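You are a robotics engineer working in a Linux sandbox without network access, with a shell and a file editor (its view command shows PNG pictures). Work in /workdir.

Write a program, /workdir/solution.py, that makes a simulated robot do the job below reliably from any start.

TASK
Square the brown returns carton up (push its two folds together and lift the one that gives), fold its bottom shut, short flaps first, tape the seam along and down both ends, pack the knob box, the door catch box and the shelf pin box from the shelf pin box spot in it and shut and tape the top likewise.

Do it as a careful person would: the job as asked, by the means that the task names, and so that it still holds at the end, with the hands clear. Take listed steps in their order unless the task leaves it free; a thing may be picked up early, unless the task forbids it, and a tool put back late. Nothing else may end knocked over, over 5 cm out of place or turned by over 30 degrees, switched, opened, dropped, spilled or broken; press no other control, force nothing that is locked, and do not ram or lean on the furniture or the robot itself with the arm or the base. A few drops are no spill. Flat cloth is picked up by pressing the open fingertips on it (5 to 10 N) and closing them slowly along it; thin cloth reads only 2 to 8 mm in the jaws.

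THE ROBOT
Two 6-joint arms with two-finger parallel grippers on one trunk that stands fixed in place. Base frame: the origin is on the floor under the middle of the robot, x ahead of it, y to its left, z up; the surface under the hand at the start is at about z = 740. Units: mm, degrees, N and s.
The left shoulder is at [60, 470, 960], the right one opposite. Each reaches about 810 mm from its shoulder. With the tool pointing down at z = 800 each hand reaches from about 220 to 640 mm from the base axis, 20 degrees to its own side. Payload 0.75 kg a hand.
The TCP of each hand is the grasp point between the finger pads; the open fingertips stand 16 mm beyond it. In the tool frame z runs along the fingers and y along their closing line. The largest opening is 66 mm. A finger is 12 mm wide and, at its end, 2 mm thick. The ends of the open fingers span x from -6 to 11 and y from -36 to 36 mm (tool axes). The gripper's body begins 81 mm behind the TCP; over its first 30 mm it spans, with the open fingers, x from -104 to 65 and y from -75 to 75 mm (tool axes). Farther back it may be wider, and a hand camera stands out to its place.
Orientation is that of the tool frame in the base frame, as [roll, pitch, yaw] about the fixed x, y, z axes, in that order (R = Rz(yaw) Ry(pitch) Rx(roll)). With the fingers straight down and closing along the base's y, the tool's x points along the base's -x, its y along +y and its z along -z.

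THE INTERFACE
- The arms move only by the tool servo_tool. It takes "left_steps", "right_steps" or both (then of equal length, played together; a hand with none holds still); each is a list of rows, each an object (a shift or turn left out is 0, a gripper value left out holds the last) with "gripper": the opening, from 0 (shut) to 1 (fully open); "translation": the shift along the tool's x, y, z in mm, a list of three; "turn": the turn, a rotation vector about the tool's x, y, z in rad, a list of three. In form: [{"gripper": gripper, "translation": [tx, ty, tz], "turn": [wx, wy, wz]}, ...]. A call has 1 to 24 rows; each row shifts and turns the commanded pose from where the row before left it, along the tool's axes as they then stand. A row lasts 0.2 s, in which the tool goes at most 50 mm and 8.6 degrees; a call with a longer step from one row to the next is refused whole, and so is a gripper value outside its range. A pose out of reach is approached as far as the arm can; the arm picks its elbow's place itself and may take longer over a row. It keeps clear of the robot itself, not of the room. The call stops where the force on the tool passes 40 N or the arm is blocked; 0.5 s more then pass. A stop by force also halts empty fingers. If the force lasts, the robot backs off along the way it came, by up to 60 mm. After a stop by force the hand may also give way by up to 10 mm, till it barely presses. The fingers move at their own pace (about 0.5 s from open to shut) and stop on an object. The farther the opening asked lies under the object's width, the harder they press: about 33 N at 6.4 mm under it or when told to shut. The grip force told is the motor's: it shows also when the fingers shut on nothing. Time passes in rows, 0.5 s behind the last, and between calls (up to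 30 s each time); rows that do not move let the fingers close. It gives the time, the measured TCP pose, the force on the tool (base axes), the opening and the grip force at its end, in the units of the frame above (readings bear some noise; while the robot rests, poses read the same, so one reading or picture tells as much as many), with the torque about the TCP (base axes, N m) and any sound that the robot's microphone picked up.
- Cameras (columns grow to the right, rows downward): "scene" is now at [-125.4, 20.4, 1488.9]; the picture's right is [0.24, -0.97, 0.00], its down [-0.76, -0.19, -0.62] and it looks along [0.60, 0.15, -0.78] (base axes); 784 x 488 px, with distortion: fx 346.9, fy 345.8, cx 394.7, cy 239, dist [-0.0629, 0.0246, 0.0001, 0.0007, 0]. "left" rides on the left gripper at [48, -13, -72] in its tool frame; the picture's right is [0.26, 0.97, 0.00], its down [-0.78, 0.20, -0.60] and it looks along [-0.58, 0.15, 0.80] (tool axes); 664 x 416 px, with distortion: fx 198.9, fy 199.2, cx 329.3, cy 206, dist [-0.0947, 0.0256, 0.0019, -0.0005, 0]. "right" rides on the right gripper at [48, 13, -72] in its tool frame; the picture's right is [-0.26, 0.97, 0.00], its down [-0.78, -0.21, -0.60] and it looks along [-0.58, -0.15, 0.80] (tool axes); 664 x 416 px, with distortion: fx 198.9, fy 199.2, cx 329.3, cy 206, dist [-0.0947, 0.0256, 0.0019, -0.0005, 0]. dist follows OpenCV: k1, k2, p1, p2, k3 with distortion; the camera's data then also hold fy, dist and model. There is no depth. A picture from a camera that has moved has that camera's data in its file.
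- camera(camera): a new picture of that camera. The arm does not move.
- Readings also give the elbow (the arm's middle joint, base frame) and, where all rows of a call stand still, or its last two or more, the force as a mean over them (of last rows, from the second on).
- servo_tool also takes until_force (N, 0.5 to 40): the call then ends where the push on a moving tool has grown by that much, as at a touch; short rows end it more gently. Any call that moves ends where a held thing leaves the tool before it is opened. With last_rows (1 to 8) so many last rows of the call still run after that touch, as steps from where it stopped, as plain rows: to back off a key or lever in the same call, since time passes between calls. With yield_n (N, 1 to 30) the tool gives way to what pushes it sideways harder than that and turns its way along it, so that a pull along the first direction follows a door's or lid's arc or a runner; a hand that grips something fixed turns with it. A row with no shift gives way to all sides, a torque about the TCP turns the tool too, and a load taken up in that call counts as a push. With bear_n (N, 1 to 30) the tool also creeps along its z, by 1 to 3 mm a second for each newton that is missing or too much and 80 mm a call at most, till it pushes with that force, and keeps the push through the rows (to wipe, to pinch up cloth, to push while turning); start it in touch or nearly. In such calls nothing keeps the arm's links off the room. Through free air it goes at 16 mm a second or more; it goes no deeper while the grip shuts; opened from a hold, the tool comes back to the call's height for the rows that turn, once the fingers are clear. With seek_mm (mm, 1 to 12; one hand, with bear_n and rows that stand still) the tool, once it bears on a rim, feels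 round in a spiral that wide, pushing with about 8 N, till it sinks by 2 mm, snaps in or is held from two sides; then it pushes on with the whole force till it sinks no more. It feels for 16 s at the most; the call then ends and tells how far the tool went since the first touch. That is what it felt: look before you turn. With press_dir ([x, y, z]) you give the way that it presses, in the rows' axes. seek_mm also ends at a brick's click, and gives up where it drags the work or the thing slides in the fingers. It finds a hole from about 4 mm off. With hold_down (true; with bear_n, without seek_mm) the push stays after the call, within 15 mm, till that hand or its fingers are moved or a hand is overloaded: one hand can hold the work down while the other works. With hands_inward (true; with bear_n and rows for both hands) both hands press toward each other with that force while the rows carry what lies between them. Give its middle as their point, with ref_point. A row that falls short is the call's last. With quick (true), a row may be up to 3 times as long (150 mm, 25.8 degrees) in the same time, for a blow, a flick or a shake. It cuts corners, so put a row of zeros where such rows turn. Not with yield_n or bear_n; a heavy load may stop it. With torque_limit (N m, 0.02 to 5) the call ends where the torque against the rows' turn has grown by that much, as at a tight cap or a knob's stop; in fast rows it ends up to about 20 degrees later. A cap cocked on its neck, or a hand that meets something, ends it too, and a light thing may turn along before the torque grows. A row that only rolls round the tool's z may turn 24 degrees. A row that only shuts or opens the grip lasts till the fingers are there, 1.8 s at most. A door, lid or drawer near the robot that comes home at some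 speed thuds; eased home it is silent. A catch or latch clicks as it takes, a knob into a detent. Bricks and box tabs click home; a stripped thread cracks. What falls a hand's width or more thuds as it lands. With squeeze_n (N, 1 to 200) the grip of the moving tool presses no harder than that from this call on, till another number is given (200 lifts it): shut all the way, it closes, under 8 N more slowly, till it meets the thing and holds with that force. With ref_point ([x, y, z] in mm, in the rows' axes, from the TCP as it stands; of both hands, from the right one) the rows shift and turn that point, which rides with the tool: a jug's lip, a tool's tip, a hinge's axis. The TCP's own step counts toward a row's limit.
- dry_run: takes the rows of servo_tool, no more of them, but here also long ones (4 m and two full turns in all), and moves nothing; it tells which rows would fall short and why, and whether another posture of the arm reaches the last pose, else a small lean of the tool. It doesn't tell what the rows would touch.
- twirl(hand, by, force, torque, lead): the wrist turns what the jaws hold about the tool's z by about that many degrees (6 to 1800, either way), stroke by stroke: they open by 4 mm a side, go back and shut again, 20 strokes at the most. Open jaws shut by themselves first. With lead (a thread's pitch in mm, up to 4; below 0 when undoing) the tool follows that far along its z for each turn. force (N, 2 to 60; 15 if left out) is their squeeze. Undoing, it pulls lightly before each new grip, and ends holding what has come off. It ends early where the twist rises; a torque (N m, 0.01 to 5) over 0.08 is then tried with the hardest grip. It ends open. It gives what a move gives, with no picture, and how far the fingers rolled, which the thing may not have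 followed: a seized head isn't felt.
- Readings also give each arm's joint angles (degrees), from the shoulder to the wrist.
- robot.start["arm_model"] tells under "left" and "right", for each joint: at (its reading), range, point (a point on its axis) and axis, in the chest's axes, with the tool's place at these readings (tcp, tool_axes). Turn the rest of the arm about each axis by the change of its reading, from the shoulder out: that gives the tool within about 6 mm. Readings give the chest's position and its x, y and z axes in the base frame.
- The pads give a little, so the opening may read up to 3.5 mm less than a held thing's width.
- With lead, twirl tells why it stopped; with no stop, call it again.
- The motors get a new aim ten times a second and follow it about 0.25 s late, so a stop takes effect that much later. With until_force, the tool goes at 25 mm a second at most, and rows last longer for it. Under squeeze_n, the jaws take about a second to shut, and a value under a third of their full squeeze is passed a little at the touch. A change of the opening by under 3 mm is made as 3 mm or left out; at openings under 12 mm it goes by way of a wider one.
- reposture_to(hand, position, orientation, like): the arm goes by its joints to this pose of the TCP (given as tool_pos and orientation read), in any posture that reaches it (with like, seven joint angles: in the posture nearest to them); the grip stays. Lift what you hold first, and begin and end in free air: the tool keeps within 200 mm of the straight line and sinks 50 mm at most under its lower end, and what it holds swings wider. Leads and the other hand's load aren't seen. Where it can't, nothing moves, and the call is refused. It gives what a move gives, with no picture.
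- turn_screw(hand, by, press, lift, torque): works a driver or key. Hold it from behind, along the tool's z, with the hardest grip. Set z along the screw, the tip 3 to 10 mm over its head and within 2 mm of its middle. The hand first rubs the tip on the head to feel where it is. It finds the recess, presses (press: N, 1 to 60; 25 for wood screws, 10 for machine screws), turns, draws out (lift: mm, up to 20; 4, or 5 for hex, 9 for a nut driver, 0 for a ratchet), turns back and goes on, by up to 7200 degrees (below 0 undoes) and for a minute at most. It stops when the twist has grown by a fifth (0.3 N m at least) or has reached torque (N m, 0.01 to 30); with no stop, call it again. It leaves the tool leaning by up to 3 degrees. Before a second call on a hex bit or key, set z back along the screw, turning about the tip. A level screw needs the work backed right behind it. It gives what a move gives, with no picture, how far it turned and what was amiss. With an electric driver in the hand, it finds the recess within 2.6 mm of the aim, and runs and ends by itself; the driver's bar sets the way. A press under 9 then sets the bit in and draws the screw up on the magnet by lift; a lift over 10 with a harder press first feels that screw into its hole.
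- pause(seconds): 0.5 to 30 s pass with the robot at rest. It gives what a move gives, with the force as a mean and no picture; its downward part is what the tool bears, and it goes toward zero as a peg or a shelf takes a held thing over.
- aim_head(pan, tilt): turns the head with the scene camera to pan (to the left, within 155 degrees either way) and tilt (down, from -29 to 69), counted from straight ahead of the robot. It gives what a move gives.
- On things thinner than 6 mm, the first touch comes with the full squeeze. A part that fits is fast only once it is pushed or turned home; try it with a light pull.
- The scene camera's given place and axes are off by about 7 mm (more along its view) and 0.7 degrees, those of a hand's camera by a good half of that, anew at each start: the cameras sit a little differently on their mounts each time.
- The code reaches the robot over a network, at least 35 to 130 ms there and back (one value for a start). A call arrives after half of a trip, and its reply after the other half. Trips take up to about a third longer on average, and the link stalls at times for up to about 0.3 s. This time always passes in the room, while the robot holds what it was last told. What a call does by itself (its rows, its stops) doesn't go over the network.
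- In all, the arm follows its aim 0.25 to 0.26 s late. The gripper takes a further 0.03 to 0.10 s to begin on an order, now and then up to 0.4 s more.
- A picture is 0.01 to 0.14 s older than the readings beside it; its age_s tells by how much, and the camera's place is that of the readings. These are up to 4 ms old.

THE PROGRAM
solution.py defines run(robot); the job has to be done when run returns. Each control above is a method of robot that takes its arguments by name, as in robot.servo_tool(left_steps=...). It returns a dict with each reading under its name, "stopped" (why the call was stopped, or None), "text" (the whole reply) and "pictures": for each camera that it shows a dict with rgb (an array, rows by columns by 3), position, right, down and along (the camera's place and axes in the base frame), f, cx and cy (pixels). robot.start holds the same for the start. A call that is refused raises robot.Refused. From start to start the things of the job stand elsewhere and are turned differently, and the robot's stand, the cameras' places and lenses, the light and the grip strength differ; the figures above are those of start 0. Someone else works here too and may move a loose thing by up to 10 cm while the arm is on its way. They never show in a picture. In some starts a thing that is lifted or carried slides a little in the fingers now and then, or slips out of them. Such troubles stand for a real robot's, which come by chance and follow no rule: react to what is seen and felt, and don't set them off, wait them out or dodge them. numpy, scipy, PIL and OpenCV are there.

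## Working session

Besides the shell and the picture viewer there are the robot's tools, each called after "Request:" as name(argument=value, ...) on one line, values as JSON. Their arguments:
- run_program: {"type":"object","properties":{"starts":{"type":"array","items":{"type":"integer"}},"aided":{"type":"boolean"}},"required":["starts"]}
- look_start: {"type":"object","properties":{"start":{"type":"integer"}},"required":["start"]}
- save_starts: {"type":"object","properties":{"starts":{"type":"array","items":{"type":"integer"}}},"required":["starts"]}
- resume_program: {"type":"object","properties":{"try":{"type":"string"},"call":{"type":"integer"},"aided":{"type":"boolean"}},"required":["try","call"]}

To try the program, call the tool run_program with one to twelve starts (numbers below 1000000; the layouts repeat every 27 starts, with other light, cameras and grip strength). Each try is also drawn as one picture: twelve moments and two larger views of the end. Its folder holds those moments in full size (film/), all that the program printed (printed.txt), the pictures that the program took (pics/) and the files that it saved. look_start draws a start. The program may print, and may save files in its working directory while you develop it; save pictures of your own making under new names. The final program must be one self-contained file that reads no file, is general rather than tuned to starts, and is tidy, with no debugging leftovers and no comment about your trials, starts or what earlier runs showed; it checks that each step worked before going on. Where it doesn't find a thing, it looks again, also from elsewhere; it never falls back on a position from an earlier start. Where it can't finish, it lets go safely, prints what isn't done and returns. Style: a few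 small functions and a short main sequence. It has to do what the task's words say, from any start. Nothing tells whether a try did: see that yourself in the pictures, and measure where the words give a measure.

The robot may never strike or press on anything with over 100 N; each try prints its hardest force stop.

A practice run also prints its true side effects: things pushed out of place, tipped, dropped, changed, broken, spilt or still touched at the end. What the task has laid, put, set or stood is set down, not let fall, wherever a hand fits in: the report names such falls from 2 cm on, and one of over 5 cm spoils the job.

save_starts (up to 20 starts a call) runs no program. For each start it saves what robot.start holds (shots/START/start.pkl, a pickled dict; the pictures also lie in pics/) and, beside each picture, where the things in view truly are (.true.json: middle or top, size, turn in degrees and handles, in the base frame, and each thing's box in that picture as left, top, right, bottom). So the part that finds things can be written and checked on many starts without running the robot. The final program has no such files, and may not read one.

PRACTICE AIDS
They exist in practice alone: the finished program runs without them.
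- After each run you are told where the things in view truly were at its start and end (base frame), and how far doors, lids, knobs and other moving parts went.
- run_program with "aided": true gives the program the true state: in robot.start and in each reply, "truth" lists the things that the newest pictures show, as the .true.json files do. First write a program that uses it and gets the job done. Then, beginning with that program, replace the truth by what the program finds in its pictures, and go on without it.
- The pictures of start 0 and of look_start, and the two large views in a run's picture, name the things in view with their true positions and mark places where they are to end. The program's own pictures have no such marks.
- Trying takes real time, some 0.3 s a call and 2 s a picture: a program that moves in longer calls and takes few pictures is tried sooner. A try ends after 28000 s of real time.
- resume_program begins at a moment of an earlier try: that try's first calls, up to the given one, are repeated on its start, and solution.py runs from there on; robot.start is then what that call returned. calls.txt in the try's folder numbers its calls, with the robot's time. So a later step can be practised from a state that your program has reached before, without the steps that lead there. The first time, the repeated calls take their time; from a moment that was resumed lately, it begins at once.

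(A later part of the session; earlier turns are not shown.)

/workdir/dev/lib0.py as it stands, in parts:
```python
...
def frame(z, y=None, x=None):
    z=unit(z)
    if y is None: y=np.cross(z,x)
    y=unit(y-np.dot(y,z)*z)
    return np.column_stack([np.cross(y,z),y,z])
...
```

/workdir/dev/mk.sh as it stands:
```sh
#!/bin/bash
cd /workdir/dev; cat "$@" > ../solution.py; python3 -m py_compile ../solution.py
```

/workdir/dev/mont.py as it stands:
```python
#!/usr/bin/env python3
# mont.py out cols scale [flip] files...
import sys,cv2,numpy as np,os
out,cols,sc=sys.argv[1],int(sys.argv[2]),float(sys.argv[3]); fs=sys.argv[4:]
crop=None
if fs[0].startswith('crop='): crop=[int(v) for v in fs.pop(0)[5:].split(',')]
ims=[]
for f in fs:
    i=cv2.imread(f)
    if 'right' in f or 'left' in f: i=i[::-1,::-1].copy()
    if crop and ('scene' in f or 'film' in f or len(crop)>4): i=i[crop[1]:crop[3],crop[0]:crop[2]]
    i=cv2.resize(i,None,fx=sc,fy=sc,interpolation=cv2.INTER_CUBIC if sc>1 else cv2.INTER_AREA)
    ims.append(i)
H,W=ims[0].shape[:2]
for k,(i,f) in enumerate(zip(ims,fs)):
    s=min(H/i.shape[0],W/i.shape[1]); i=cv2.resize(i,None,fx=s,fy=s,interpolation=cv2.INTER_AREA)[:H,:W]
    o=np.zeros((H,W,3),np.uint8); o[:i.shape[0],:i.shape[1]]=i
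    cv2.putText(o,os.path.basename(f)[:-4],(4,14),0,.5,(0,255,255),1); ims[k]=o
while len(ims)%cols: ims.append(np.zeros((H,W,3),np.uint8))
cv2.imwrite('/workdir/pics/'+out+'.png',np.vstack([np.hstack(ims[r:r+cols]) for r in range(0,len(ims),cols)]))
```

```bash
cd /workdir/dev; cat > core.py <<'EOF'
import cv2
import numpy as np
from scipy.optimize import least_squares
from scipy.spatial.transform import Rotation

X, Y, Z = np.eye(3)
HANDS = ("left", "right")


def vec(*values):
    return np.array(values, float)


def unit(v):
    return np.asarray(v, float) / np.linalg.norm(v)


def turn(rotvec):
    return cv2.Rodrigues(np.asarray(rotvec, float))[0]


def rot(axis, degrees):
    return turn(unit(axis) * np.radians(degrees))


def rotvec(matrix):
    return Rotation.from_matrix(matrix).as_rotvec()


def pose(position=(0, 0, 0), axes=np.eye(3)):
    out = np.eye(4)
    out[:3, :3], out[:3, 3] = axes, position
    return out


def inv(T):
    return np.linalg.inv(T)


def apply(T, points):
    return np.asarray(points, float) @ T[:3, :3].T + T[:3, 3]


def axes(z, y):
    """Tool axes with the fingers along z and closing, as nearly as can be, along y."""
    z = unit(z)
    y = unit(y - np.dot(y, z) * z)
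    return np.column_stack([np.cross(y, z), y, z])


def shifted(T, shift):
    return pose(T[:3, 3] + shift, T[:3, :3])


def between(A, B, share):
    spin = rotvec(A[:3, :3].T @ B[:3, :3])
    return pose(A[:3, 3] + share * (B[:3, 3] - A[:3, 3]), A[:3, :3] @ turn(share * spin))


def gap(A, B):
    """Distance (mm) and angle (degrees) between two poses."""
    return np.linalg.norm(A[:3, 3] - B[:3, 3]), np.degrees(np.linalg.norm(rotvec(A[:3, :3].T @ B[:3, :3])))


DOWN = axes(-Z, Y)

LINKS = (vec(0, 0, 0), vec(59.5, 0, 300), vec(0, 0, 200), vec(0, 0, 100), vec(0, 0, 104.7), vec(0, 0, 95))
LOW, HIGH = vec(-175, -104, 2, -175, -105, -175), vec(175, 70, 178, 175, 126, 175)
PLAY = vec(0.2, 1.05, 0.55, 0.2, 0.32, 0.26)


def side(hand):
    return 1 if hand == "left" else -1


def chain(hand, q):
    """The tool's pose, and a point on each joint's axis with that axis, at joint angles q."""
    roll = -side(hand) * Z
    p, R, points, dirs = vec(60, 470 * side(hand), 960), np.eye(3), [], []
    for angle, axis, link in zip(q, (roll, Y, Y, roll, Y, roll), LINKS):
        points.append(p)
        dirs.append(R @ axis)
        R = R @ rot(axis, angle)
        p = p + R @ link
    return pose(p, R), np.array(points), np.array(dirs)


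def postures(hand, T):
    """Both sets of joint angles (wrist bent either way) that reach T; none if it is too far."""
    w = T[:3, 3] - 199.7 * T[:3, 2] - vec(60, 470 * side(hand), 960)
    upper, crook = np.hypot(59.5, 300), np.arctan2(59.5, 300)
    c = (w @ w - upper ** 2 - 300 ** 2) / (600 * upper)
    if abs(c) > 1:
        return []
    bend, swing = np.arccos(c), np.arctan2(w[1], w[0])
    lift = np.arctan2(np.hypot(w[0], w[1]), w[2]) - np.arctan2(300 * np.sin(bend), upper + 300 * c) - crook
    M = (turn(swing * Z) @ turn((lift + bend + crook) * Y)).T @ T[:3, :3]
    k = -side(hand)
    return [np.degrees([k * swing, lift, bend + crook, k * np.arctan2(s * M[1, 2], s * M[0, 2]),
                        s * np.arccos(np.clip(M[2, 2], -1, 1)), k * np.arctan2(s * M[2, 1], -s * M[2, 0])])
            for s in (1, -1)]


def room(q):
    """Degrees left to the nearest joint limit."""
    return min((q - LOW).min(), (HIGH - q).min())


def levers(hand, q):
    """The lever (m) that the hand's weight has about each joint."""
    _, points, dirs = chain(hand, q)
    return np.einsum("ij,ij->i", dirs, np.cross(points[5] - points, -Z)) / 1000


def read_pose(reply, hand):
    return pose(reply[hand + "_tool_pos"],
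                Rotation.from_euler("xyz", reply[hand + "_orientation"], degrees=True).as_matrix())


def read_joints(reply, hand):
    return np.delete(np.array(reply[hand + "_joint angles"], float), 2)

EOF
cat > rig.py <<'EOF'
import pickle, time
np.set_printoptions(precision=1, suppress=True, linewidth=220)
def say(*a):
    with open('dev.txt','a') as f: print(*a,file=f)

class Unreach(Exception): pass

class Arm:
    def __init__(s,hand,reply):
        s.hand=hand; s.q=read_joints(reply,hand); s.aim=read_pose(reply,hand); s.want=s.aim.copy()
        s.lag=np.zeros(6); s.bias=np.zeros(6); s.err=lambda q:np.zeros(6)
    def solve(s,T,q):
        c=postures(s.hand,T)
        if not c: raise Unreach(f'{s.hand} far {T[:3,3]}')
        c=min(c,key=lambda a:np.abs(a-q).sum())
        if room(c)<1 or np.abs(c-q).max()>100: raise Unreach(f'{s.hand} {T[:3,3]} {q} {c}')
        return c
    def row(s,T):
        q=s.solve(T,s.q)
        s.lag=np.clip(s.lag+(q-s.q)/.25,-1,1)
        aim=chain(s.hand,q-s.err(q)+PLAY*s.lag-vec(0,2.4,1.8,5,2.5,0)*levers(s.hand,q)-s.bias)[0]
        step=inv(s.aim)@aim; s.q,s.aim,s.want=q,aim,T
        return {'translation':step[:3,3].tolist(),'turn':rotvec(step[:3,:3]).tolist()}

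class Rig:
    def __init__(s, robot):
        s.robot=robot; s.r=robot.start; s.log=[]; s.n=0
        s.arm={h:Arm(h,s.r) for h in HANDS}
        s.truth={}; s.note(s.r); s.pics=[]
    def note(s,r):
        s.fresh={t['name'].replace('brown returns ','').replace('carton ',''):t for t in r.get('truth') or []}
        s.truth.update(s.fresh)
    def call(s,name,**k):
        r=getattr(s.robot,name)(**k); s.n+=1
        if 'left_tool_pos' in r: s.r=r
        s.note(r)
        s.log.append((name,k,{a:b for a,b in r.items() if a!='pictures'},{h:{k:v for k,v in a.__dict__.items() if k!='err'} for h,a in s.arm.items()}))
        return r
    def save(s): pickle.dump(s.log,open('log.pkl','wb')); pickle.dump(s.pics,open('pics.pkl','wb'))
    def pic(s,c,tag=''):
        p=s.call('camera',camera=c)['pictures'][c]
        name=f'p{s.n:03d}_{tag}_{c}.png'; cv2.imwrite(name,p['rgb'][:,:,::-1])
        p['joints']={h:read_joints(s.r,h) for h in HANDS}; p['camera']=c; p['head']=s.r['head pan, tilt']
        s.pics.append(dict({k:v for k,v in p.items() if k!='rgb'},file=name,truth=s.fresh,reply={k:v for k,v in s.r.items() if k!='pictures'}))
        return p
    def at(s,h):
        q=read_joints(s.r,h); return chain(h,q+s.arm[h].err(q))[0]
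    def jump(s,h,T,flip=0,tag='jump'):
        a=s.arm[h]; q=postures(h,T)[flip]; a.lag=np.sign(q-a.q); a.q=q; a.row(T)
        r=s.call('reposture_to',hand=h,position=a.aim[:3,3].tolist(),orientation=Rotation.from_matrix(a.aim[:3,:3]).as_euler('xyz',degrees=True).tolist(),like=np.insert(q,2,0).tolist())
        s.report([h],tag)
    def go(s, speed=150, spin=28, grip=None, tag='', settle=0, **k):
        paths={h:k.pop(h) for h in HANDS if h in k}
        paths={h:(p if isinstance(p,list) else [p]) for h,p in paths.items()}
        seq={h:[s.arm[h].want] for h in paths}
        for i in range(max(map(len,paths.values()))):
            tg={h:(p[i] if i<len(p) and p[i] is not None else seq[h][-1]) for h,p in paths.items()}
            n=max(1,*[int(np.ceil(max(np.divide(gap(seq[h][-1],tg[h]),(speed*.2,spin*.2)))-1e-6)) for h in paths])
            for h in paths: seq[h]+=[between(seq[h][-1],tg[h],j/n) for j in range(1,n+1)]
        seq={h:q[1:]+q[-1:]*settle for h,q in seq.items()}
        N=len(next(iter(seq.values())))
        for a in range(0,N,24):
            args={}
            for h in paths:
                rows=[s.arm[h].row(T) for T in seq[h][a:a+24]]
                g=grip.get(h) if isinstance(grip,dict) else grip
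                if g is not None: rows[0]['gripper']=g
                args[h+'_steps']=rows
            big=any(np.linalg.norm(w['translation'])>49 or np.linalg.norm(w['turn'])>.148 for rows in args.values() for w in rows)
            r=s.call('servo_tool',**args,**k,**({'quick':True} if big else {}))
            if r['stopped']: break
            if a+24<N: s.report([],tag)
        s.report(paths,tag)
        if r['stopped']:
            for h in paths:
                a=s.arm[h]; a.aim=read_pose(r,h); a.want=s.at(h); a.q=a.solve(a.want,read_joints(r,h))
        return r
    def report(s,hs,tag=''):
        r=s.r
        for h in hs:
            T=s.at(h); W=s.arm[h].want
            say(f"#{s.n} t{r['t']} {tag} {h[0]} p{T[:3,3].round().astype(int)} e{T[:3,3]-W[:3,3]} a{np.degrees(rotvec(T[:3,:3]@W[:3,:3].T))} F{np.round(r.get(h+'_mean force',r[h+'_wrist_force'])).astype(int)} g{r[h+'_grip_width']} q{read_joints(r,h).round().astype(int)}")
        known=('stopped','text','t','truth','pictures')
        ex={a:b for a,b in r.items() if not a.startswith(('left_','right_','chest','head pan','left joints allow','right joints allow')) and a not in known}
        if r['stopped'] or ex: say('    !!',s.n,r['stopped'],ex)
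    def state(s,tag=''):
        say('   T',tag,'; '.join(f"{k} {np.array(t.get('centre',t.get('top'))).astype(int)} {t.get('now',(t.get('yaw'),t.get('tilt')))}" for k,t in s.fresh.items() if 'box' not in k and 'leaflet' not in k))

def run(robot):
    g=Rig(robot)
    try: main(g)
    except Exception:
        import traceback; say(traceback.format_exc()); print('EXC')
    g.save()

EOF
cat > e3.py <<'EOF'
def main(g):
    rng=np.random.default_rng(1)
    g.call('aim_head',pan=-8,tilt=45)
    g.jump('left',pose((330,420,1000),DOWN)); g.jump('right',pose((330,-600,1050),DOWN))
    g.pic('scene')
    for i in range(24):
        T={}
        for h in HANDS:
            s=side(h)
            while True:
                p=vec(rng.uniform(300,520),s*rng.uniform(150,450)-100,rng.uniform(900,1050))
                R=rot(X,rng.uniform(-35,35))@rot(Y,rng.uniform(-40,20))@rot(Z,rng.uniform(-50,50)-s*20)@DOWN
                T[h]=pose(p,R)
                q=[postures(h,between(g.arm[h].want,T[h],u)) for u in np.linspace(0,1,10)]
                if all(c and room(c[0])>12 and c[0][4]>15 and c[0][2]>30 for c in q): break
        g.go(**T,speed=180)
        g.call('pause',seconds=1)
        g.pic('left'); g.pic('right')
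        if i%4==0: g.pic('scene')
EOF
./mk.sh core.py rig.py e3.py
```

```text
(no output)
```

Request:
run_program(starts=[25,3], aided=true)

```text
start 25: the program ran to its end; ended at 115 s after 106 calls; force stops 0; side effects: none; picture: runs/006_start25/film.png
truly, at the start (base frame, mm): knob box middle [308.0, 162.0, 759.0], turned 34.0 degrees; brown returns carton inside top [365.0, -105.0, 828.0], turned -90.0 degrees; door catch box middle [406.0, 102.0, 755.0], turned 98.0 degrees; shelf pin box middle [520.0, 120.0, 757.0], turned -81.0 degrees; brown returns carton back wall middle [410.0, -275.0, 752.0], turned to 178.0 degrees (shut 90.0, open 0.0); brown returns carton back bottom flap middle [316.0, -275.0, 752.0], turned to 0.0 degrees (shut 90.0, open 0.0); brown returns carton back top flap middle [504.0, -275.0, 752.0], turned to 0.0 degrees (shut 90.0, open 0.0); brown returns carton left wall middle [410.0, -70.0, 749.0], turned to 2.0 degrees (shut 90.0, open 0.0); brown returns carton front bottom flap middle [316.0, -105.0, 742.0], turned to 0.0 degrees (shut 90.0, open 0.0); brown returns carton front top flap middle [504.0, -105.0, 742.0], turned to 0.0 degrees (shut 90.0, open 0.0); brown returns carton left bottom flap middle [320.0, -70.0, 749.0], turned to 0.0 degrees (shut 90.0, open 0.0); brown returns carton left top flap middle [500.0, -70.0, 749.0], turned to 0.0 degrees (shut 90.0, open 0.0); red tape gun middle [420.0, -550.0, 769.0], turned 10.0 degrees; carton leaflet middle [780.0, -190.0, 873.0], turned -90.0 degrees
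truly, at the end (base frame, mm): knob box middle [308.0, 162.0, 759.0], turned 34.0 degrees; brown returns carton inside top [365.0, -105.0, 828.0], turned -90.0 degrees; door catch box middle [406.0, 102.0, 755.0], turned 98.0 degrees; shelf pin box middle [520.0, 120.0, 757.0], turned -81.0 degrees; red tape gun middle [420.0, -550.0, 769.0], turned 10.0 degrees; brown returns carton right bottom flap middle [320.0, -310.0, 745.0], turned to -0.0 degrees (shut 90.0, open 0.0); brown returns carton back wall middle [410.0, -275.0, 752.0], turned to 178.0 degrees (shut 90.0, open 0.0); brown returns carton back bottom flap middle [316.0, -275.0, 752.0], turned to 0.0 degrees (shut 90.0, open 0.0); brown returns carton back top flap middle [504.0, -275.0, 752.0], turned to 0.0 degrees (shut 90.0, open 0.0); brown returns carton front bottom flap middle [316.0, -105.0, 742.0], turned to 0.0 degrees (shut 90.0, open 0.0); brown returns carton front top flap middle [504.0, -105.0, 742.0], turned to 0.0 degrees (shut 90.0, open 0.0); brown returns carton left bottom flap middle [320.0, -70.0, 749.0], turned to 0.0 degrees (shut 90.0, open 0.0); brown returns carton left wall middle [410.0, -70.0, 749.0], turned to 2.0 degrees (shut 90.0, open 0.0); brown returns carton left top flap middle [500.0, -70.0, 749.0], turned to 0.0 degrees (shut 90.0, open 0.0)
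truly, parts that move: brown returns carton back wall turns from 90 (shut) to 0 (open) degrees: 178 at the start, 178 to 178 on the way, 178 at the end; brown returns carton back bottom flap turns from 90 (shut) to 0 (open) degrees: 0 at the start, 0 to 0 on the way, 0 at the end; brown returns carton back top flap turns from 90 (shut) to 0 (open) degrees: 0 at the start, 0 to 0 on the way, 0 at the end; brown returns carton left wall turns from 90 (shut) to 0 (open) degrees: 2 at the start, 2 to 2 on the way, 2 at the end; brown returns carton front bottom flap turns from 90 (shut) to 0 (open) degrees: 0 at the start, 0 to 0 on the way, 0 at the end; brown returns carton front top flap turns from 90 (shut) to 0 (open) degrees: 0 at the start, 0 to 0 on the way, 0 at the end; brown returns carton left bottom flap turns from 90 (shut) to 0 (open) degrees: 0 at the start, 0 to 0 on the way, 0 at the end; brown returns carton left top flap turns from 90 (shut) to 0 (open) degrees: 0 at the start, 0 to 0 on the way, 0 at the end

start 3: the program ran to its end; ended at 114 s after 106 calls; force stops 0; side effects: none; picture: runs/006_start3/film.png
truly, at the start (base frame, mm): knob box middle [317.0, 114.0, 759.0], turned 155.0 degrees; brown returns carton inside top [372.0, -111.0, 828.0], turned -108.0 degrees; door catch box middle [428.0, 171.0, 755.0], turned 90.0 degrees; shelf pin box middle [537.0, 96.0, 757.0], turned -47.0 degrees; brown returns carton back wall middle [361.0, -286.0, 752.0], turned to 178.0 degrees (shut 90.0, open 0.0); brown returns carton back bottom flap middle [271.0, -257.0, 752.0], turned to 0.0 degrees (shut 90.0, open 0.0); brown returns carton left wall middle [425.0, -92.0, 749.0], turned to 2.0 degrees (shut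 90.0, open 0.0); brown returns carton front bottom flap middle [325.0, -96.0, 742.0], turned to 0.0 degrees (shut 90.0, open 0.0); brown returns carton left bottom flap middle [340.0, -64.0, 749.0], turned to 0.0 degrees (shut 90.0, open 0.0); brown returns carton back top flap middle [450.0, -316.0, 752.0], turned to 0.0 degrees (shut 90.0, open 0.0); brown returns carton front top flap middle [503.0, -155.0, 742.0], turned to 0.0 degrees (shut 90.0, open 0.0); brown returns carton left top flap middle [510.0, -120.0, 749.0], turned to 0.0 degrees (shut 90.0, open 0.0); red tape gun middle [455.0, -532.0, 769.0], turned -7.0 degrees; carton leaflet middle [781.0, -248.0, 873.0], turned -101.0 degrees
truly, at the end (base frame, mm): knob box middle [317.0, 114.0, 759.0], turned 155.0 degrees; brown returns carton inside top [372.0, -111.0, 828.0], turned -108.0 degrees; door catch box middle [428.0, 171.0, 755.0], turned 90.0 degrees; shelf pin box middle [537.0, 96.0, 757.0], turned -47.0 degrees; brown returns carton right wall middle [349.0, -320.0, 745.0], turned to 2.0 degrees (shut 90.0, open 0.0); brown returns carton back wall middle [361.0, -286.0, 752.0], turned to 178.0 degrees (shut 90.0, open 0.0); brown returns carton back top flap middle [450.0, -316.0, 752.0], turned to 0.0 degrees (shut 90.0, open 0.0); red tape gun middle [455.0, -532.0, 769.0], turned -7.0 degrees; brown returns carton back bottom flap middle [271.0, -257.0, 752.0], turned to 0.0 degrees (shut 90.0, open 0.0); brown returns carton front top flap middle [503.0, -155.0, 742.0], turned to 0.0 degrees (shut 90.0, open 0.0); brown returns carton front bottom flap middle [325.0, -96.0, 742.0], turned to 0.0 degrees (shut 90.0, open 0.0); brown returns carton left wall middle [425.0, -92.0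, 749.0], turned to 2.0 degrees (shut 90.0, open 0.0); brown returns carton left top flap middle [510.0, -120.0, 749.0], turned to 0.0 degrees (shut 90.0, open 0.0); brown returns carton left bottom flap middle [340.0, -64.0, 749.0], turned to 0.0 degrees (shut 90.0, open 0.0)
truly, parts that move: brown returns carton back wall turns from 90 (shut) to 0 (open) degrees: 178 at the start, 178 to 178 on the way, 178 at the end; brown returns carton back bottom flap turns from 90 (shut) to 0 (open) degrees: 0 at the start, 0 to 0 on the way, 0 at the end; brown returns carton left wall turns from 90 (shut) to 0 (open) degrees: 2 at the start, 2 to 2 on the way, 2 at the end; brown returns carton front bottom flap turns from 90 (shut) to 0 (open) degrees: 0 at the start, 0 to 0 on the way, 0 at the end; brown returns carton left bottom flap turns from 90 (shut) to 0 (open) degrees: 0 at the start, 0 to 0 on the way, 0 at the end; brown returns carton back top flap turns from 90 (shut) to 0 (open) degrees: 0 at the start, 0 to 0 on the way, 0 at the end; brown returns carton front top flap turns from 90 (shut) to 0 (open) degrees: 0 at the start, 0 to 0 on the way, 0 at the end; brown returns carton left top flap turns from 90 (shut) to 0 (open) degrees: 0 at the start, 0 to 0 on the way, 0 at the end
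```

```bash
cd /workdir/runs; ls; head -20 006_start25/dev.txt; ls 006_start25 | head; du -sh 006_start25; df -h /workdir
```

```text
003_start25
004_start25
005_start25
005_start3
006_start25
006_start3
#2 t2.9 jump l p[ 331  419 1002] e[ 1.  -0.7  2.2] a[-0.1 -0.3  0. ] F[ 8 -2  3] g66.1 q[ 11 -15 117   0  78  11]
#3 t4.9 jump r p[ 330 -600 1050] e[0.  0.  0.4] a[-0. -0.  0.] F[ 8 -4  1] g66.1 q[-26 -11 104   0  87 -26]
#5 t7.4  l p[414 333 922] e[ 1.2 -2.  -0.1] a[-0.1 -0.  -0.1] F[-7  5  0] g66.1 q[ 40  11 112 -42  66  26]
#5 t7.4  r p[ 485 -373  982] e[ 2.5 -0.4 -0.4] a[ 0.  -0.1  0. ] F[-11  -6  -2] g66.1 q[ 25  28  72 -28 100   3]
#10 t11.6  l p[373 286 948] e[ 0.  -1.   2.1] a[-0.2 -0.1  0.2] F[ 7 -6  0] g66.1 q[ 40  -9 129 -30  37  33]
#10 t11.6  r p[ 346 -327 1012] e[ 1.4  1.8 -0.4] a[-0.  -0.1  0.2] F[7 5 2] g66.1 q[ 38  -7 109 -19  79 -28]
#14 t16.2  l p[512 268 983] e[0.3 0.3 1.4] a[-0.   0.  -0.1] F[-8  3 -3] g66.1 q[ 24   8 101   1  37  54]
#14 t16.2  r p[ 415 -284  995] e[1.3 0.9 1.7] a[-0.2 -0.3  0.1] F[-9 -3 -2] g66.1 q[ 19   2 102  18  67 -48]
#18 t19.8  l p[309 208 970] e[ 0.6 -0.6  0.7] a[-0.2 -0.4 -0.1] F[ 7 -5  0] g66.1 q[ 33  -8 122  32  50  31]
#18 t19.8  r p[ 431 -328 1030] e[ 0.5 -0.4  3.9] a[ 0.1 -0.4 -0.2] F[-6 -3 -3] g66.1 q[ 22   1  95  -3  75 -22]
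#22 t24.4  l p[ 332  296 1002] e[-0.3 -0.1 -0.6] a[0.1 0.3 0. ] F[3 0 3] g66.1 q[ 53  -9 118 -36  72  70]
#22 t24.4  r p[ 342 -274 1029] e[0.3 0.4 1.2] a[ 0.1  0.2 -0.1] F[8 4 2] g66.1 q[ 19  -2 102  28  85  -5]
#27 t29.5  l p[ 348  241 1021] e[ 0.8 -0.6  0.5] a[ 0.4 -0.1 -0.3] F[-3  8 -3] g66.1 q[ 60   5 103 -43  86  37]
#27 t29.5  r p[ 499 -376  990] e[1.7 1.3 1.6] a[0.  0.1 0.3] F[-9 -4 -1] g66.1 q[ 25  27  72 -30  96 -37]
#31 t34.2  l p[483 315 998] e[ 1.4 -0.6 -0.8] a[ 0.  -0.2 -0.2] F[-11   2  -4] g66.1 q[ 12  20  77  19  86 -40]
#31 t34.2  r p[ 482 -269 1021] e[-0.8 -0.  -3.2] a[-0.3  0.6  0.3] F[8 6 0] g66.1 q[ 37  20  75 -29  86  34]
#35 t38.2  l p[451 105 959] e[-0.7  1.8 -0.2] a[ 0.   0.2 -0.4] F[-1  2  2] g66.1 q[ 40  15 100  19  26   6]
#35 t38.2  r p[ 323 -439  958] e[-0.5  0.9  0.6] a[ 0.2 -0.2  0.2] F[10  0  0] g66.1 q[ -5 -14 127  17  69 -25]
#39 t42.8  l p[ 491  241 1021] e[ 0.2  1.  -0.4] a[-0.1 -0.  -0.2] F[-10   4  -4] g66.1 q[ 25  18  74   7  76 -26]
#39 t42.8  r p[ 520 -323  940] e[ 0.7 -0.5  1. ] a[ 0.3 -0.1 -0.4] F[-7 -5  0] g66.1 q[ 32  22  91 -41  66  -3]
calls.txt
dev.txt
film
film.png
log.pkl
p004__scene.png
p007__left.png
p008__right.png
p009__scene.png
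p012__left.png
48M	006_start25
Filesystem      Size  Used Avail Use% Mounted on
/dev/vda        252G  1.6G   80G   2% /
```

```bash
cd /workdir/dev; cat > cam.py <<'EOF'
def lens(pic):
    return np.array([[pic["f"], 0, pic["cx"]], [0, pic["fy"], pic["cy"]], [0, 0, 1]]), np.asarray(pic["dist"], float)


def told_pose(pic):
    R = np.column_stack([pic["right"], pic["down"], pic["along"]])
    return pose(pic["position"], Rotation.from_matrix(R).as_matrix())


def sight(pic, pixels):
    """Unit rays through these pixels, in the camera's frame."""
    flat = cv2.undistortPointsIter(np.asarray(pixels, float).reshape(-1, 1, 2), *lens(pic), None, None,
                                   (cv2.TERM_CRITERIA_COUNT, 30, 0)).reshape(-1, 2)
    rays = np.column_stack([flat, np.ones(len(flat))])
    return rays / np.linalg.norm(rays, axis=1, keepdims=True)


def project(pic, points):
    local = (np.asarray(points, float) - pic["pose"][:3, 3]) @ pic["pose"][:3, :3]
    x, y = np.clip(np.moveaxis(local[..., :2], -1, 0) / np.maximum(local[..., 2], 1), -2.5, 2.5)
    k1, k2, p1, p2, k3 = pic["dist"]
    r2 = x * x + y * y
    gain = 1 + r2 * (k1 + r2 * (k2 + r2 * k3))
    return np.stack([pic["cx"] + pic["f"] * (x * gain + 2 * p1 * x * y + p2 * (r2 + 2 * x * x)),
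                     pic["cy"] + pic["fy"] * (y * gain + 2 * p2 * x * y + p1 * (r2 + 2 * y * y))], -1)


def on_level(pic, pixels, height):
    rays = sight(pic, pixels) @ pic["pose"][:3, :3].T
    eye = pic["pose"][:3, 3]
    return eye + rays * ((height - eye[2]) / rays[:, 2:])


EOF
cat > off.py <<'EOF'
import sys,os
for f in ('core.py','cam.py','rig.py'): exec(open('/workdir/dev/'+f).read())
def load(run):
    import glob
    d=glob.glob(f'/workdir/runs/{run}*')[0]
    P=pickle.load(open(d+'/pics.pkl','rb'))
    for p in P:
        p['rgb']=cv2.imread(d+'/'+p['file'])[:,:,::-1].copy()
        if 'pose' not in p: p['pose']=told_pose(p)
    return P
EOF
cat > an2.py <<'EOF'
from off import *
np.set_printoptions(precision=2)
for run in ('006_start25','006_start3'):
  for h in HANDS:
    P=[p for p in load(run) if p['camera']==h]
    gr=np.array([cv2.cvtColor(p['rgb'],cv2.COLOR_RGB2GRAY) for p in P])
    sat=np.array([p['rgb'][...,0].astype(int)-p['rgb'][...,2] for p in P])
    fing=(np.percentile(gr,75,axis=0)<75)
    mask=(cv2.dilate(fing.astype(np.uint8),np.ones((15,15)))==0).astype(np.uint8)
    cv2.imwrite(f'/workdir/pics/mask_{h}.png',np.hstack([gr.mean(0),mask*255]))
    sift=cv2.SIFT_create(1500,contrastThreshold=.015)
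    F=[]
    for p,g in zip(P,gr):
        k,d=sift.detectAndCompute(g,mask); d=np.sqrt(d/d.sum(1,keepdims=True))
        px=np.array([a.pt for a in k]); F.append((sight(p,px),d,px))
    mount=inv(read_pose(P[0]['reply'],h))@P[0]['pose']
    M=[]
    for i in range(len(P)):
        for j in range(i):
            m=cv2.BFMatcher().knnMatch(F[i][1],F[j][1],k=2)
            m=np.array([(a.queryIdx,a.trainIdx) for a,b in m if a.distance<.75*b.distance]).reshape(-1,2)
            if len(m)<15: continue
            m=m[np.linalg.norm(F[i][2][m[:,0]]-F[j][2][m[:,1]],axis=1)>4]
            if len(m)<15: continue
            a,b=F[i][0][m[:,0]],F[j][0][m[:,1]]
            E,ok=cv2.findEssentialMat(a[:,:2]/a[:,2:],b[:,:2]/b[:,2:],np.eye(3),cv2.RANSAC,.999,1.2/200)
            ok=ok.ravel()>0
            if ok.sum()>=15: M+= [(i,j,*u,*v,*w) for u,v,w in zip(a[ok],b[ok],m[ok])]
    M=np.array(M); print(run,h,len(M),np.mean([len(f[0]) for f in F]))
    Q=np.array([min(postures(h,p['pose']@inv(mount)),key=lambda q:abs(q-p['joints'][h]).sum()) for p in P])
    pickle.dump((M,Q,mount),open(f'/tmp/ba_{run}_{h}.pkl','wb'))
EOF
python3 an2.py
cat > an3.py <<'EOF'
from off import *
np.set_printoptions(precision=2)
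def epi(C,M):
    i,j=M[:,0].astype(int),M[:,1].astype(int)
    a=np.einsum('nij,nj->ni',C[i,:3,:3],M[:,2:5]); b=np.einsum('nij,nj->ni',C[j,:3,:3],M[:,5:8]); t=C[j,:3,3]-C[i,:3,3]
    ta,tb=np.cross(t,a),np.cross(t,b)
    return 200*np.sum(ta*b,1)/np.sqrt(np.sum(ta*ta+tb*tb,1))
for run in ('006_start25','006_start3'):
  for h in HANDS:
    M,Q,mount=pickle.load(open(f'/tmp/ba_{run}_{h}.pkl','rb')); M=M[::max(1,len(M)//5000)]
    G=np.array([levers(h,q) for q in Q])
    def cams(x):
        m=mount@pose(x[6:9],turn(np.radians(x[9:12])))
        return np.array([chain(h,q+x[:6]+x[12:18]*g+x[18:24]*np.tanh(g/.01))[0]@m for q,g in zip(Q,G)])
    for name,sig in (('off',np.r_[[3]*6,[3]*3,[.3]*3,[1e-4]*12]),('flex',np.r_[[3]*6,[3]*3,[.3]*3,[10]*6,[1e-4]*6]),('back',np.r_[[3]*6,[3]*3,[.3]*3,[10]*6,[1]*6])):
        s=least_squares(lambda u:np.r_[epi(cams(u*sig),M),u*.5],np.zeros(24),loss='soft_l1',f_scale=.3,max_nfev=40)
        x=s.x*sig
        print(run,h,name,'%.3f -> %.3f'%(np.median(abs(epi(cams(0*x),M))),np.median(abs(epi(cams(x),M)))),x[:6],x[6:12],x[12:18],x[18:])
    D=np.array([np.r_[(c@inv(mount@pose(x[6:9],turn(np.radians(x[9:12])))))[:3,3]-chain(h,q)[0][:3,3],np.degrees(rotvec(c[:3,:3]@(chain(h,q)[0]@mount)[:3,:3].T))] for c,q in zip(cams(x),Q)])
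    print(D.mean(0),D.std(0))
EOF
time python3 an3.py
```

```text
006_start25 left 10782 870.3333333333334
006_start25 right 9368 934.0416666666666
006_start3 left 9982 933.0833333333334
006_start3 right 11708 1036.4583333333333
006_start25 left off 2.019 -> 0.152 [-0.   -0.16 -0.05 -0.17 -1.15  3.15] [ 2.4  -2.88 -4.81 -0.28 -0.07 -0.09] [ 0.  0. -0.  0. -0. -0.] [ 0. -0.  0. -0. -0.  0.]
006_start25 left flex 2.019 -> 0.150 [ 0.   -0.33  0.07 -0.18 -1.09  3.17] [ 2.46 -2.81 -5.31 -0.33 -0.07 -0.1 ] [-0.    0.22 -0.18  0.36 -0.93 -0.  ] [ 0. -0. -0. -0.  0.  0.]
006_start25 left back 2.019 -> 0.149 [-0.   -0.31  0.07 -0.19 -1.1   3.17] [ 2.46 -2.77 -5.27 -0.32 -0.07 -0.1 ] [-0.    0.2  -0.19  0.94 -0.89  0.  ] [-0.   -0.03  0.01 -0.04  0.    0.  ]
[ 2.53 -2.27  2.34 -1.79 -1.14  2.47] [0.91 1.18 1.05 1.02 0.73 0.68]
006_start25 right off 1.637 -> 0.163 [ 0.   -0.13  0.01  1.52  1.5  -0.37] [ 0.85  1.65 -2.13 -0.46 -0.24 -0.16] [-0.  0.  0.  0. -0.  0.] [ 0. -0. -0.  0. -0.  0.]
006_start25 right flex 1.637 -> 0.162 [ 0.   -0.17 -0.1   1.51  1.46 -0.38] [ 0.94  1.63 -1.77 -0.45 -0.25 -0.17] [-0.    0.14  0.7   0.68 -0.8   0.  ] [ 0. -0.  0.  0. -0.  0.]
006_start25 right back 1.637 -> 0.160 [-0.   -0.19 -0.14  1.51  1.47 -0.38] [ 1.    1.61 -1.86 -0.46 -0.26 -0.17] [ 0.    0.17  0.87 -0.19 -0.02  0.  ] [-0.   -0.02 -0.01  0.03 -0.02  0.  ]
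[-5.63  3.    0.45  0.87  1.   -0.1 ] [1.71 2.64 1.73 0.57 0.51 0.51]
006_start3 left off 2.772 -> 0.187 [-0.   -0.06  0.78  0.29  3.46 -2.  ] [ 2.75  7.76 16.93 -0.18  0.22  0.13] [-0. -0. -0.  0. -0.  0.] [ 0. -0. -0.  0. -0.  0.]
006_start3 left flex 2.772 -> 0.182 [-0.    0.14  0.62  0.28  3.62 -1.95] [ 2.87  7.89 15.87 -0.3   0.2   0.12] [ 0.   -0.32 -0.01 -0.49 -1.85 -0.  ] [0. 0. 0. 0. 0. 0.]
006_start3 left back 2.772 -> 0.170 [ 0.    0.13  0.54  0.3   3.65 -1.95] [ 2.82  7.54 16.   -0.35  0.2   0.12] [ 0.   -0.31  0.15 -2.6  -2.49 -0.  ] [0.   0.01 0.06 0.11 0.02 0.  ]
[-10.27  10.1   -4.16   3.2    2.43  -0.82] [3.29 4.09 3.59 1.28 0.82 1.33]
006_start3 right off 3.810 -> 0.154 [-0.    0.19 -0.06  2.64 -0.79 -2.18] [ 3.54  2.14  4.26 -0.23 -0.14 -0.16] [-0.  0. -0.  0. -0. -0.] [ 0.  0.  0.  0. -0.  0.]
006_start3 right flex 3.810 -> 0.152 [ 0.    0.16  0.09  2.64 -0.78 -2.17] [ 3.52  2.14  4.2  -0.23 -0.15 -0.16] [-0.    0.04 -0.48  0.09  0.32 -0.  ] [-0.  0.  0.  0. -0.  0.]
006_start3 right back 3.810 -> 0.151 [ 0.    0.1   0.05  2.65 -0.77 -2.18] [ 3.57  2.18  4.11 -0.24 -0.15 -0.17] [-0.    0.07 -0.38 -0.69  1.25  0.  ] [ 0.    0.01  0.01  0.02 -0.02  0.  ]
[ 1.28  6.89 -0.51  1.88 -0.35  1.15] [3.22 2.47 3.36 0.7  1.37 0.76][ WARN:0@0.808] global loadsave.cpp:1063 imwrite_ Unsupported depth image for selected encoder is fallbacked to CV_8U.

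real	0m12.485s
user	0m23.239s
sys	0m0.128s
```

```bash
cd /workdir/dev; cat > s25.py <<'EOF'
def cal25(g):
    g.arm['left'].err=lambda q:vec(0,-.16,-.05,-.17,-1.15,3.15); g.arm['right'].err=lambda q:vec(0,-.13,0,1.52,1.5,-.37)
    for h,a in g.arm.items(): a.q=a.q+a.err(a.q); a.want=g.at(h)
def snap(g,tag,*cams):
    for c in cams: g.pic(c,tag)
    g.pic('scene',tag); g.state(tag)
EOF
cat > e4.py <<'EOF'
def main(g):
    cal25(g)
    g.call('aim_head',pan=-14,tilt=48)
    def L(y,tilt,z=742):   # closed tip at y
        R=rot(X,-tilt)@DOWN; return pose(vec(410,y,z)-R@vec(2,0,16),R)
    def Rr(y,z,tilt):
        R=rot(X,tilt)@DOWN; return pose(vec(410,y,z)-R@vec(2,-33,16),R)
    g.jump('left',L(35,0,850)); g.jump('right',Rr(-410,850,25))
    g.go(left=L(35,0,770),right=Rr(-410,770,25),grip={'left':0})
    g.go(left=L(33,0),right=Rr(-410,742,25),speed=50); snap(g,'down','left','right')
    g.go(left=L(19,0),right=Rr(-391,742,25),speed=30); snap(g,'touch','right')
    def at(f):
        sh=-min(f,70)/70*90; c,s=np.cos(np.radians(f)),np.sin(np.radians(f))
        return L(19+sh,np.clip(f-40,0,35)),Rr(-225+sh-170*c+np.interp(f,[0,20,90],[4,8,-1]),743+170*s-np.interp(f,[0,30,90],[7,14,18]),np.interp(f,[0,50,90],[25,25,16]))
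    prev=2
    for f in (10,25,45,70,85):
        P=[at(a) for a in np.linspace(prev,f,5)[1:]]; prev=f
        g.go(left=[p[0] for p in P],right=[p[1] for p in P],speed=60); snap(g,f'f{f}')
    g.go(left=shifted(g.arm['left'].want,(0,40,60))); snap(g,'loff')
    g.go(left=pose((350,200,950),DOWN))
    for f in (100,115):
        P=[at(a) for a in np.linspace(prev,f,5)[1:]]; prev=f
        g.go(right=[p[1] for p in P],speed=60); snap(g,f'f{f}')
    g.go(right=[shifted(at(a)[1],(0,0,6)) for a in np.linspace(115,60,8)],speed=60); snap(g,'back','left')
    g.call('pause',seconds=10); snap(g,'wait')
EOF
./mk.sh core.py rig.py s25.py e4.py
cat > last.sh <<'EOF'
#!/bin/bash
# last.sh cols scale crop pattern : show log of newest run, build montage
d=$(ls -d /workdir/runs/*/ | tail -1); cd $d; echo $d
[ -n "$1" ] && /workdir/dev/mont.py m $1 $2 crop=$3 ${@:4}
cut -c1-${W:-330} dev.txt | grep -v -E "${V:-^$}"
EOF
chmod +x last.sh
```

```text
(no output)
```

Request:
run_program(starts=[25], aided=true)

```text
start 25: the program ran to its end; ended at 10 s after 13 calls; force stops 0; side effects: returns back is still touched; returns left is still touched; picture: runs/007_start25/film.png
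truly, at the start (base frame, mm): knob box middle [308.0, 162.0, 759.0], turned 34.0 degrees; brown returns carton inside top [365.0, -105.0, 828.0], turned -90.0 degrees; door catch box middle [406.0, 102.0, 755.0], turned 98.0 degrees; shelf pin box middle [520.0, 120.0, 757.0], turned -81.0 degrees; brown returns carton back wall middle [410.0, -275.0, 752.0], turned to 178.0 degrees (shut 90.0, open 0.0); brown returns carton back bottom flap middle [316.0, -275.0, 752.0], turned to 0.0 degrees (shut 90.0, open 0.0); brown returns carton back top flap middle [504.0, -275.0, 752.0], turned to 0.0 degrees (shut 90.0, open 0.0); brown returns carton left wall middle [410.0, -70.0, 749.0], turned to 2.0 degrees (shut 90.0, open 0.0); brown returns carton front bottom flap middle [316.0, -105.0, 742.0], turned to 0.0 degrees (shut 90.0, open 0.0); brown returns carton front top flap middle [504.0, -105.0, 742.0], turned to 0.0 degrees (shut 90.0, open 0.0); brown returns carton left bottom flap middle [320.0, -70.0, 749.0], turned to 0.0 degrees (shut 90.0, open 0.0); brown returns carton left top flap middle [500.0, -70.0, 749.0], turned to 0.0 degrees (shut 90.0, open 0.0); red tape gun middle [420.0, -550.0, 769.0], turned 10.0 degrees; carton leaflet middle [780.0, -190.0, 873.0], turned -90.0 degrees
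truly, at the end (base frame, mm): brown returns carton middle [411.0, -115.0, 744.0], turned -90.0 degrees; knob box middle [308.0, 162.0, 759.0], turned 34.0 degrees; brown returns carton inside top [367.0, -113.0, 831.0], turned -90.0 degrees; door catch box middle [406.0, 102.0, 755.0], turned 98.0 degrees; shelf pin box middle [520.0, 120.0, 757.0], turned -81.0 degrees; brown returns carton left wall middle [411.0, -80.0, 750.0], turned to 2.0 degrees (shut 90.0, open 0.0); brown returns carton back wall middle [411.0, -285.0, 758.0], turned to 178.0 degrees (shut 90.0, open 0.0); brown returns carton right bottom flap middle [321.0, -320.0, 752.0], turned to -0.0 degrees (shut 90.0, open 0.0); brown returns carton left bottom flap middle [321.0, -80.0, 750.0], turned to 0.0 degrees (shut 90.0, open 0.0); brown returns carton left top flap middle [501.0, -80.0, 750.0], turned to 0.0 degrees (shut 90.0, open 0.0); brown returns carton back top flap middle [505.0, -285.0, 758.0], turned to 0.0 degrees (shut 90.0, open 0.0); brown returns carton back bottom flap middle [317.0, -285.0, 758.0], turned to 0.0 degrees (shut 90.0, open 0.0); brown returns carton front bottom flap middle [317.0, -115.0, 744.0], turned to 0.0 degrees (shut 90.0, open 0.0); brown returns carton front top flap middle [505.0, -116.0, 744.0], turned to 0.0 degrees (shut 90.0, open 0.0); red tape gun middle [420.0, -550.0, 769.0], turned 10.0 degrees; carton leaflet middle [780.0, -190.0, 873.0], turned -90.0 degrees
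truly, parts that move: brown returns carton back wall turns from 90 (shut) to 0 (open) degrees: 178 at the start, 178 to 178 on the way, 178 at the end; brown returns carton back bottom flap turns from 90 (shut) to 0 (open) degrees: 0 at the start, 0 to 0 on the way, 0 at the end; brown returns carton back top flap turns from 90 (shut) to 0 (open) degrees: 0 at the start, 0 to 0 on the way, 0 at the end; brown returns carton left wall turns from 90 (shut) to 0 (open) degrees: 2 at the start, 2 to 2 on the way, 2 at the end; brown returns carton front bottom flap turns from 90 (shut) to 0 (open) degrees: 0 at the start, 0 to 0 on the way, 0 at the end; brown returns carton front top flap turns from 90 (shut) to 0 (open) degrees: 0 at the start, 0 to 0 on the way, 0 at the end; brown returns carton left bottom flap turns from 90 (shut) to 0 (open) degrees: 0 at the start, 0 to 0 on the way, 0 at the end; brown returns carton left top flap turns from 90 (shut) to 0 (open) degrees: 0 at the start, 0 to 0 on the way, 0 at the end
EXC
```

```bash
/workdir/dev/last.sh 4 1.2 190,90,590,350 'p*.png'
```

```text
/workdir/runs/007_start25/
#2 t2.6 jump l p[412  35 867] e[ 0.  -0.4  0.8] a[-0.1  0.1 -0.1] F[-10  12   0] g66.1 q[51 48 51  0 82 48]
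#3 t4.1 jump r p[ 412 -387  877] e[ 0.2  0.3 -1. ] a[-0.1  0.2  0.3] F[ 9  0 -2] g66.1 q[  0  11 117  29  55 -18]
#4 t5.2  l p[414  34 787] e[ 1.5 -0.7  0.8] a[-0.2  0.3 -0.2] F[ 2 -2  3] g0.0 q[51 54 55  1 72 47]
#4 t5.2  r p[ 411 -388  799] e[-1.3 -0.7  0.8] a[-0.   0.4  0.2] F[1 1 4] g66.1 q[  0  22 120  35  44 -28]
#5 t6.4  l p[414  32 759] e[ 1.7 -1.   0.8] a[-0.3  0.1 -0.2] F[-9 12  3] g0.0 q[51 58 55  0 69 48]
#5 t6.4  r p[ 411 -388  770] e[-1.2 -1.2 -0.7] a[ 0.   0.4 -0.2] F[ 0 -2 10] g65.8 q[  0  27 120  38  40 -32]
   T down carton [ 410 -105  742] (-90.0, 0); inside [ 365 -105  828] (-90.0, None); right wall [ 410 -310  745] 2.0; left wall [410 -70 749] 2.0; back wall [ 410 -275  752] 178.0; right top flap [ 500 -310  745] -0.0; right bottom flap [ 320 -310  745] -0.0; left bottom flap [320 -70 749] 0.0; left top flap [500 -70 749] 0.0; b
#9 t8.0  l p[412  18 759] e[-0.2 -0.6  1. ] a[-0.   0.3 -0.3] F[-11  14   2] g0.0 q[52 60 49  0 72 48]
#9 t8.0  r p[ 413 -387  770] e[  1.  -18.9  -0.5] a[-0.7  0.8 -2.6] F[ -9 -23  22] g66.1 q[  0  26 120  38  39 -29]
   T touch carton [ 410 -105  742] (-90.0, 0); inside [ 365 -105  828] (-90.0, None); right wall [ 410 -310  745] 2.0; left wall [410 -70 749] 2.0; back wall [ 410 -275  752] 178.0; right top flap [ 500 -310  745] -0.0; left bottom flap [320 -70 749] 0.0; left top flap [500 -70 749] 0.0; right bottom flap [ 320 -310  745] -0.0; 
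#12 t9.5  l p[413   7 760] e[1.3 0.5 2.1] a[-0.   0.3 -0.1] F[-12  17   5] g0.0 q[53 63 43  0 75 49]
#12 t9.5  r p[ 409 -378  788] e[-3.1 -2.  -3.4] a[0.  0.9 0.1] F[ 3  0 -7] g66.1 q[  1  24 120  37  42 -28]
   T f10 carton [ 411 -115  744] (-90.0, 1); inside [ 367 -113  831] (-90.0, None); right wall [ 411 -320  752] 2.0; left wall [411 -80 750] 2.0; back wall [ 411 -285  758] 178.0; right top flap [ 501 -320  752] -0.0; right bottom flap [ 321 -320  752] -0.0; left bottom flap [321 -80 750] 0.0; left top flap [501 -80 750] 0.0; ba
Traceback (most recent call last):
  File "solution.py", line 213, in run
    try: main(g)
         ~~~~^^^
  File "solution.py", line 241, in main
    g.go(left=[p[0] for p in P],right=[p[1] for p in P],speed=60); snap(g,f'f{f}')
    ~~~~^^^^^^^^^^^^^^^^^^^^^^^^^^^^^^^^^^^^^^^^^^^^^^^^^^^^^^^^^
  File "solution.py", line 187, in go
    rows=[s.arm[h].row(T) for T in seq[h][a:a+24]]
          ~~~~~~~~~~~~^^^
  File "solution.py", line 141, in row
    q=s.solve(T,s.q)
  File "solution.py", line 138, in solve
    if room(c)<1 or np.abs(c-q).max()>100: raise Unreach(f'{s.hand} {T[:3,3]} {q} {c}')
                                           ^^^^^^^^^^^^^^^^^^^^^^^^^^^^^^^^^^^^^^^^^^^^
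<run_path>.Unreach: left [412.  -13.1 758. ] [53.7 67.7 34.  -0.  78.3 53.7] [53.9 69.7 29.9 -0.  80.3 53.9]
```

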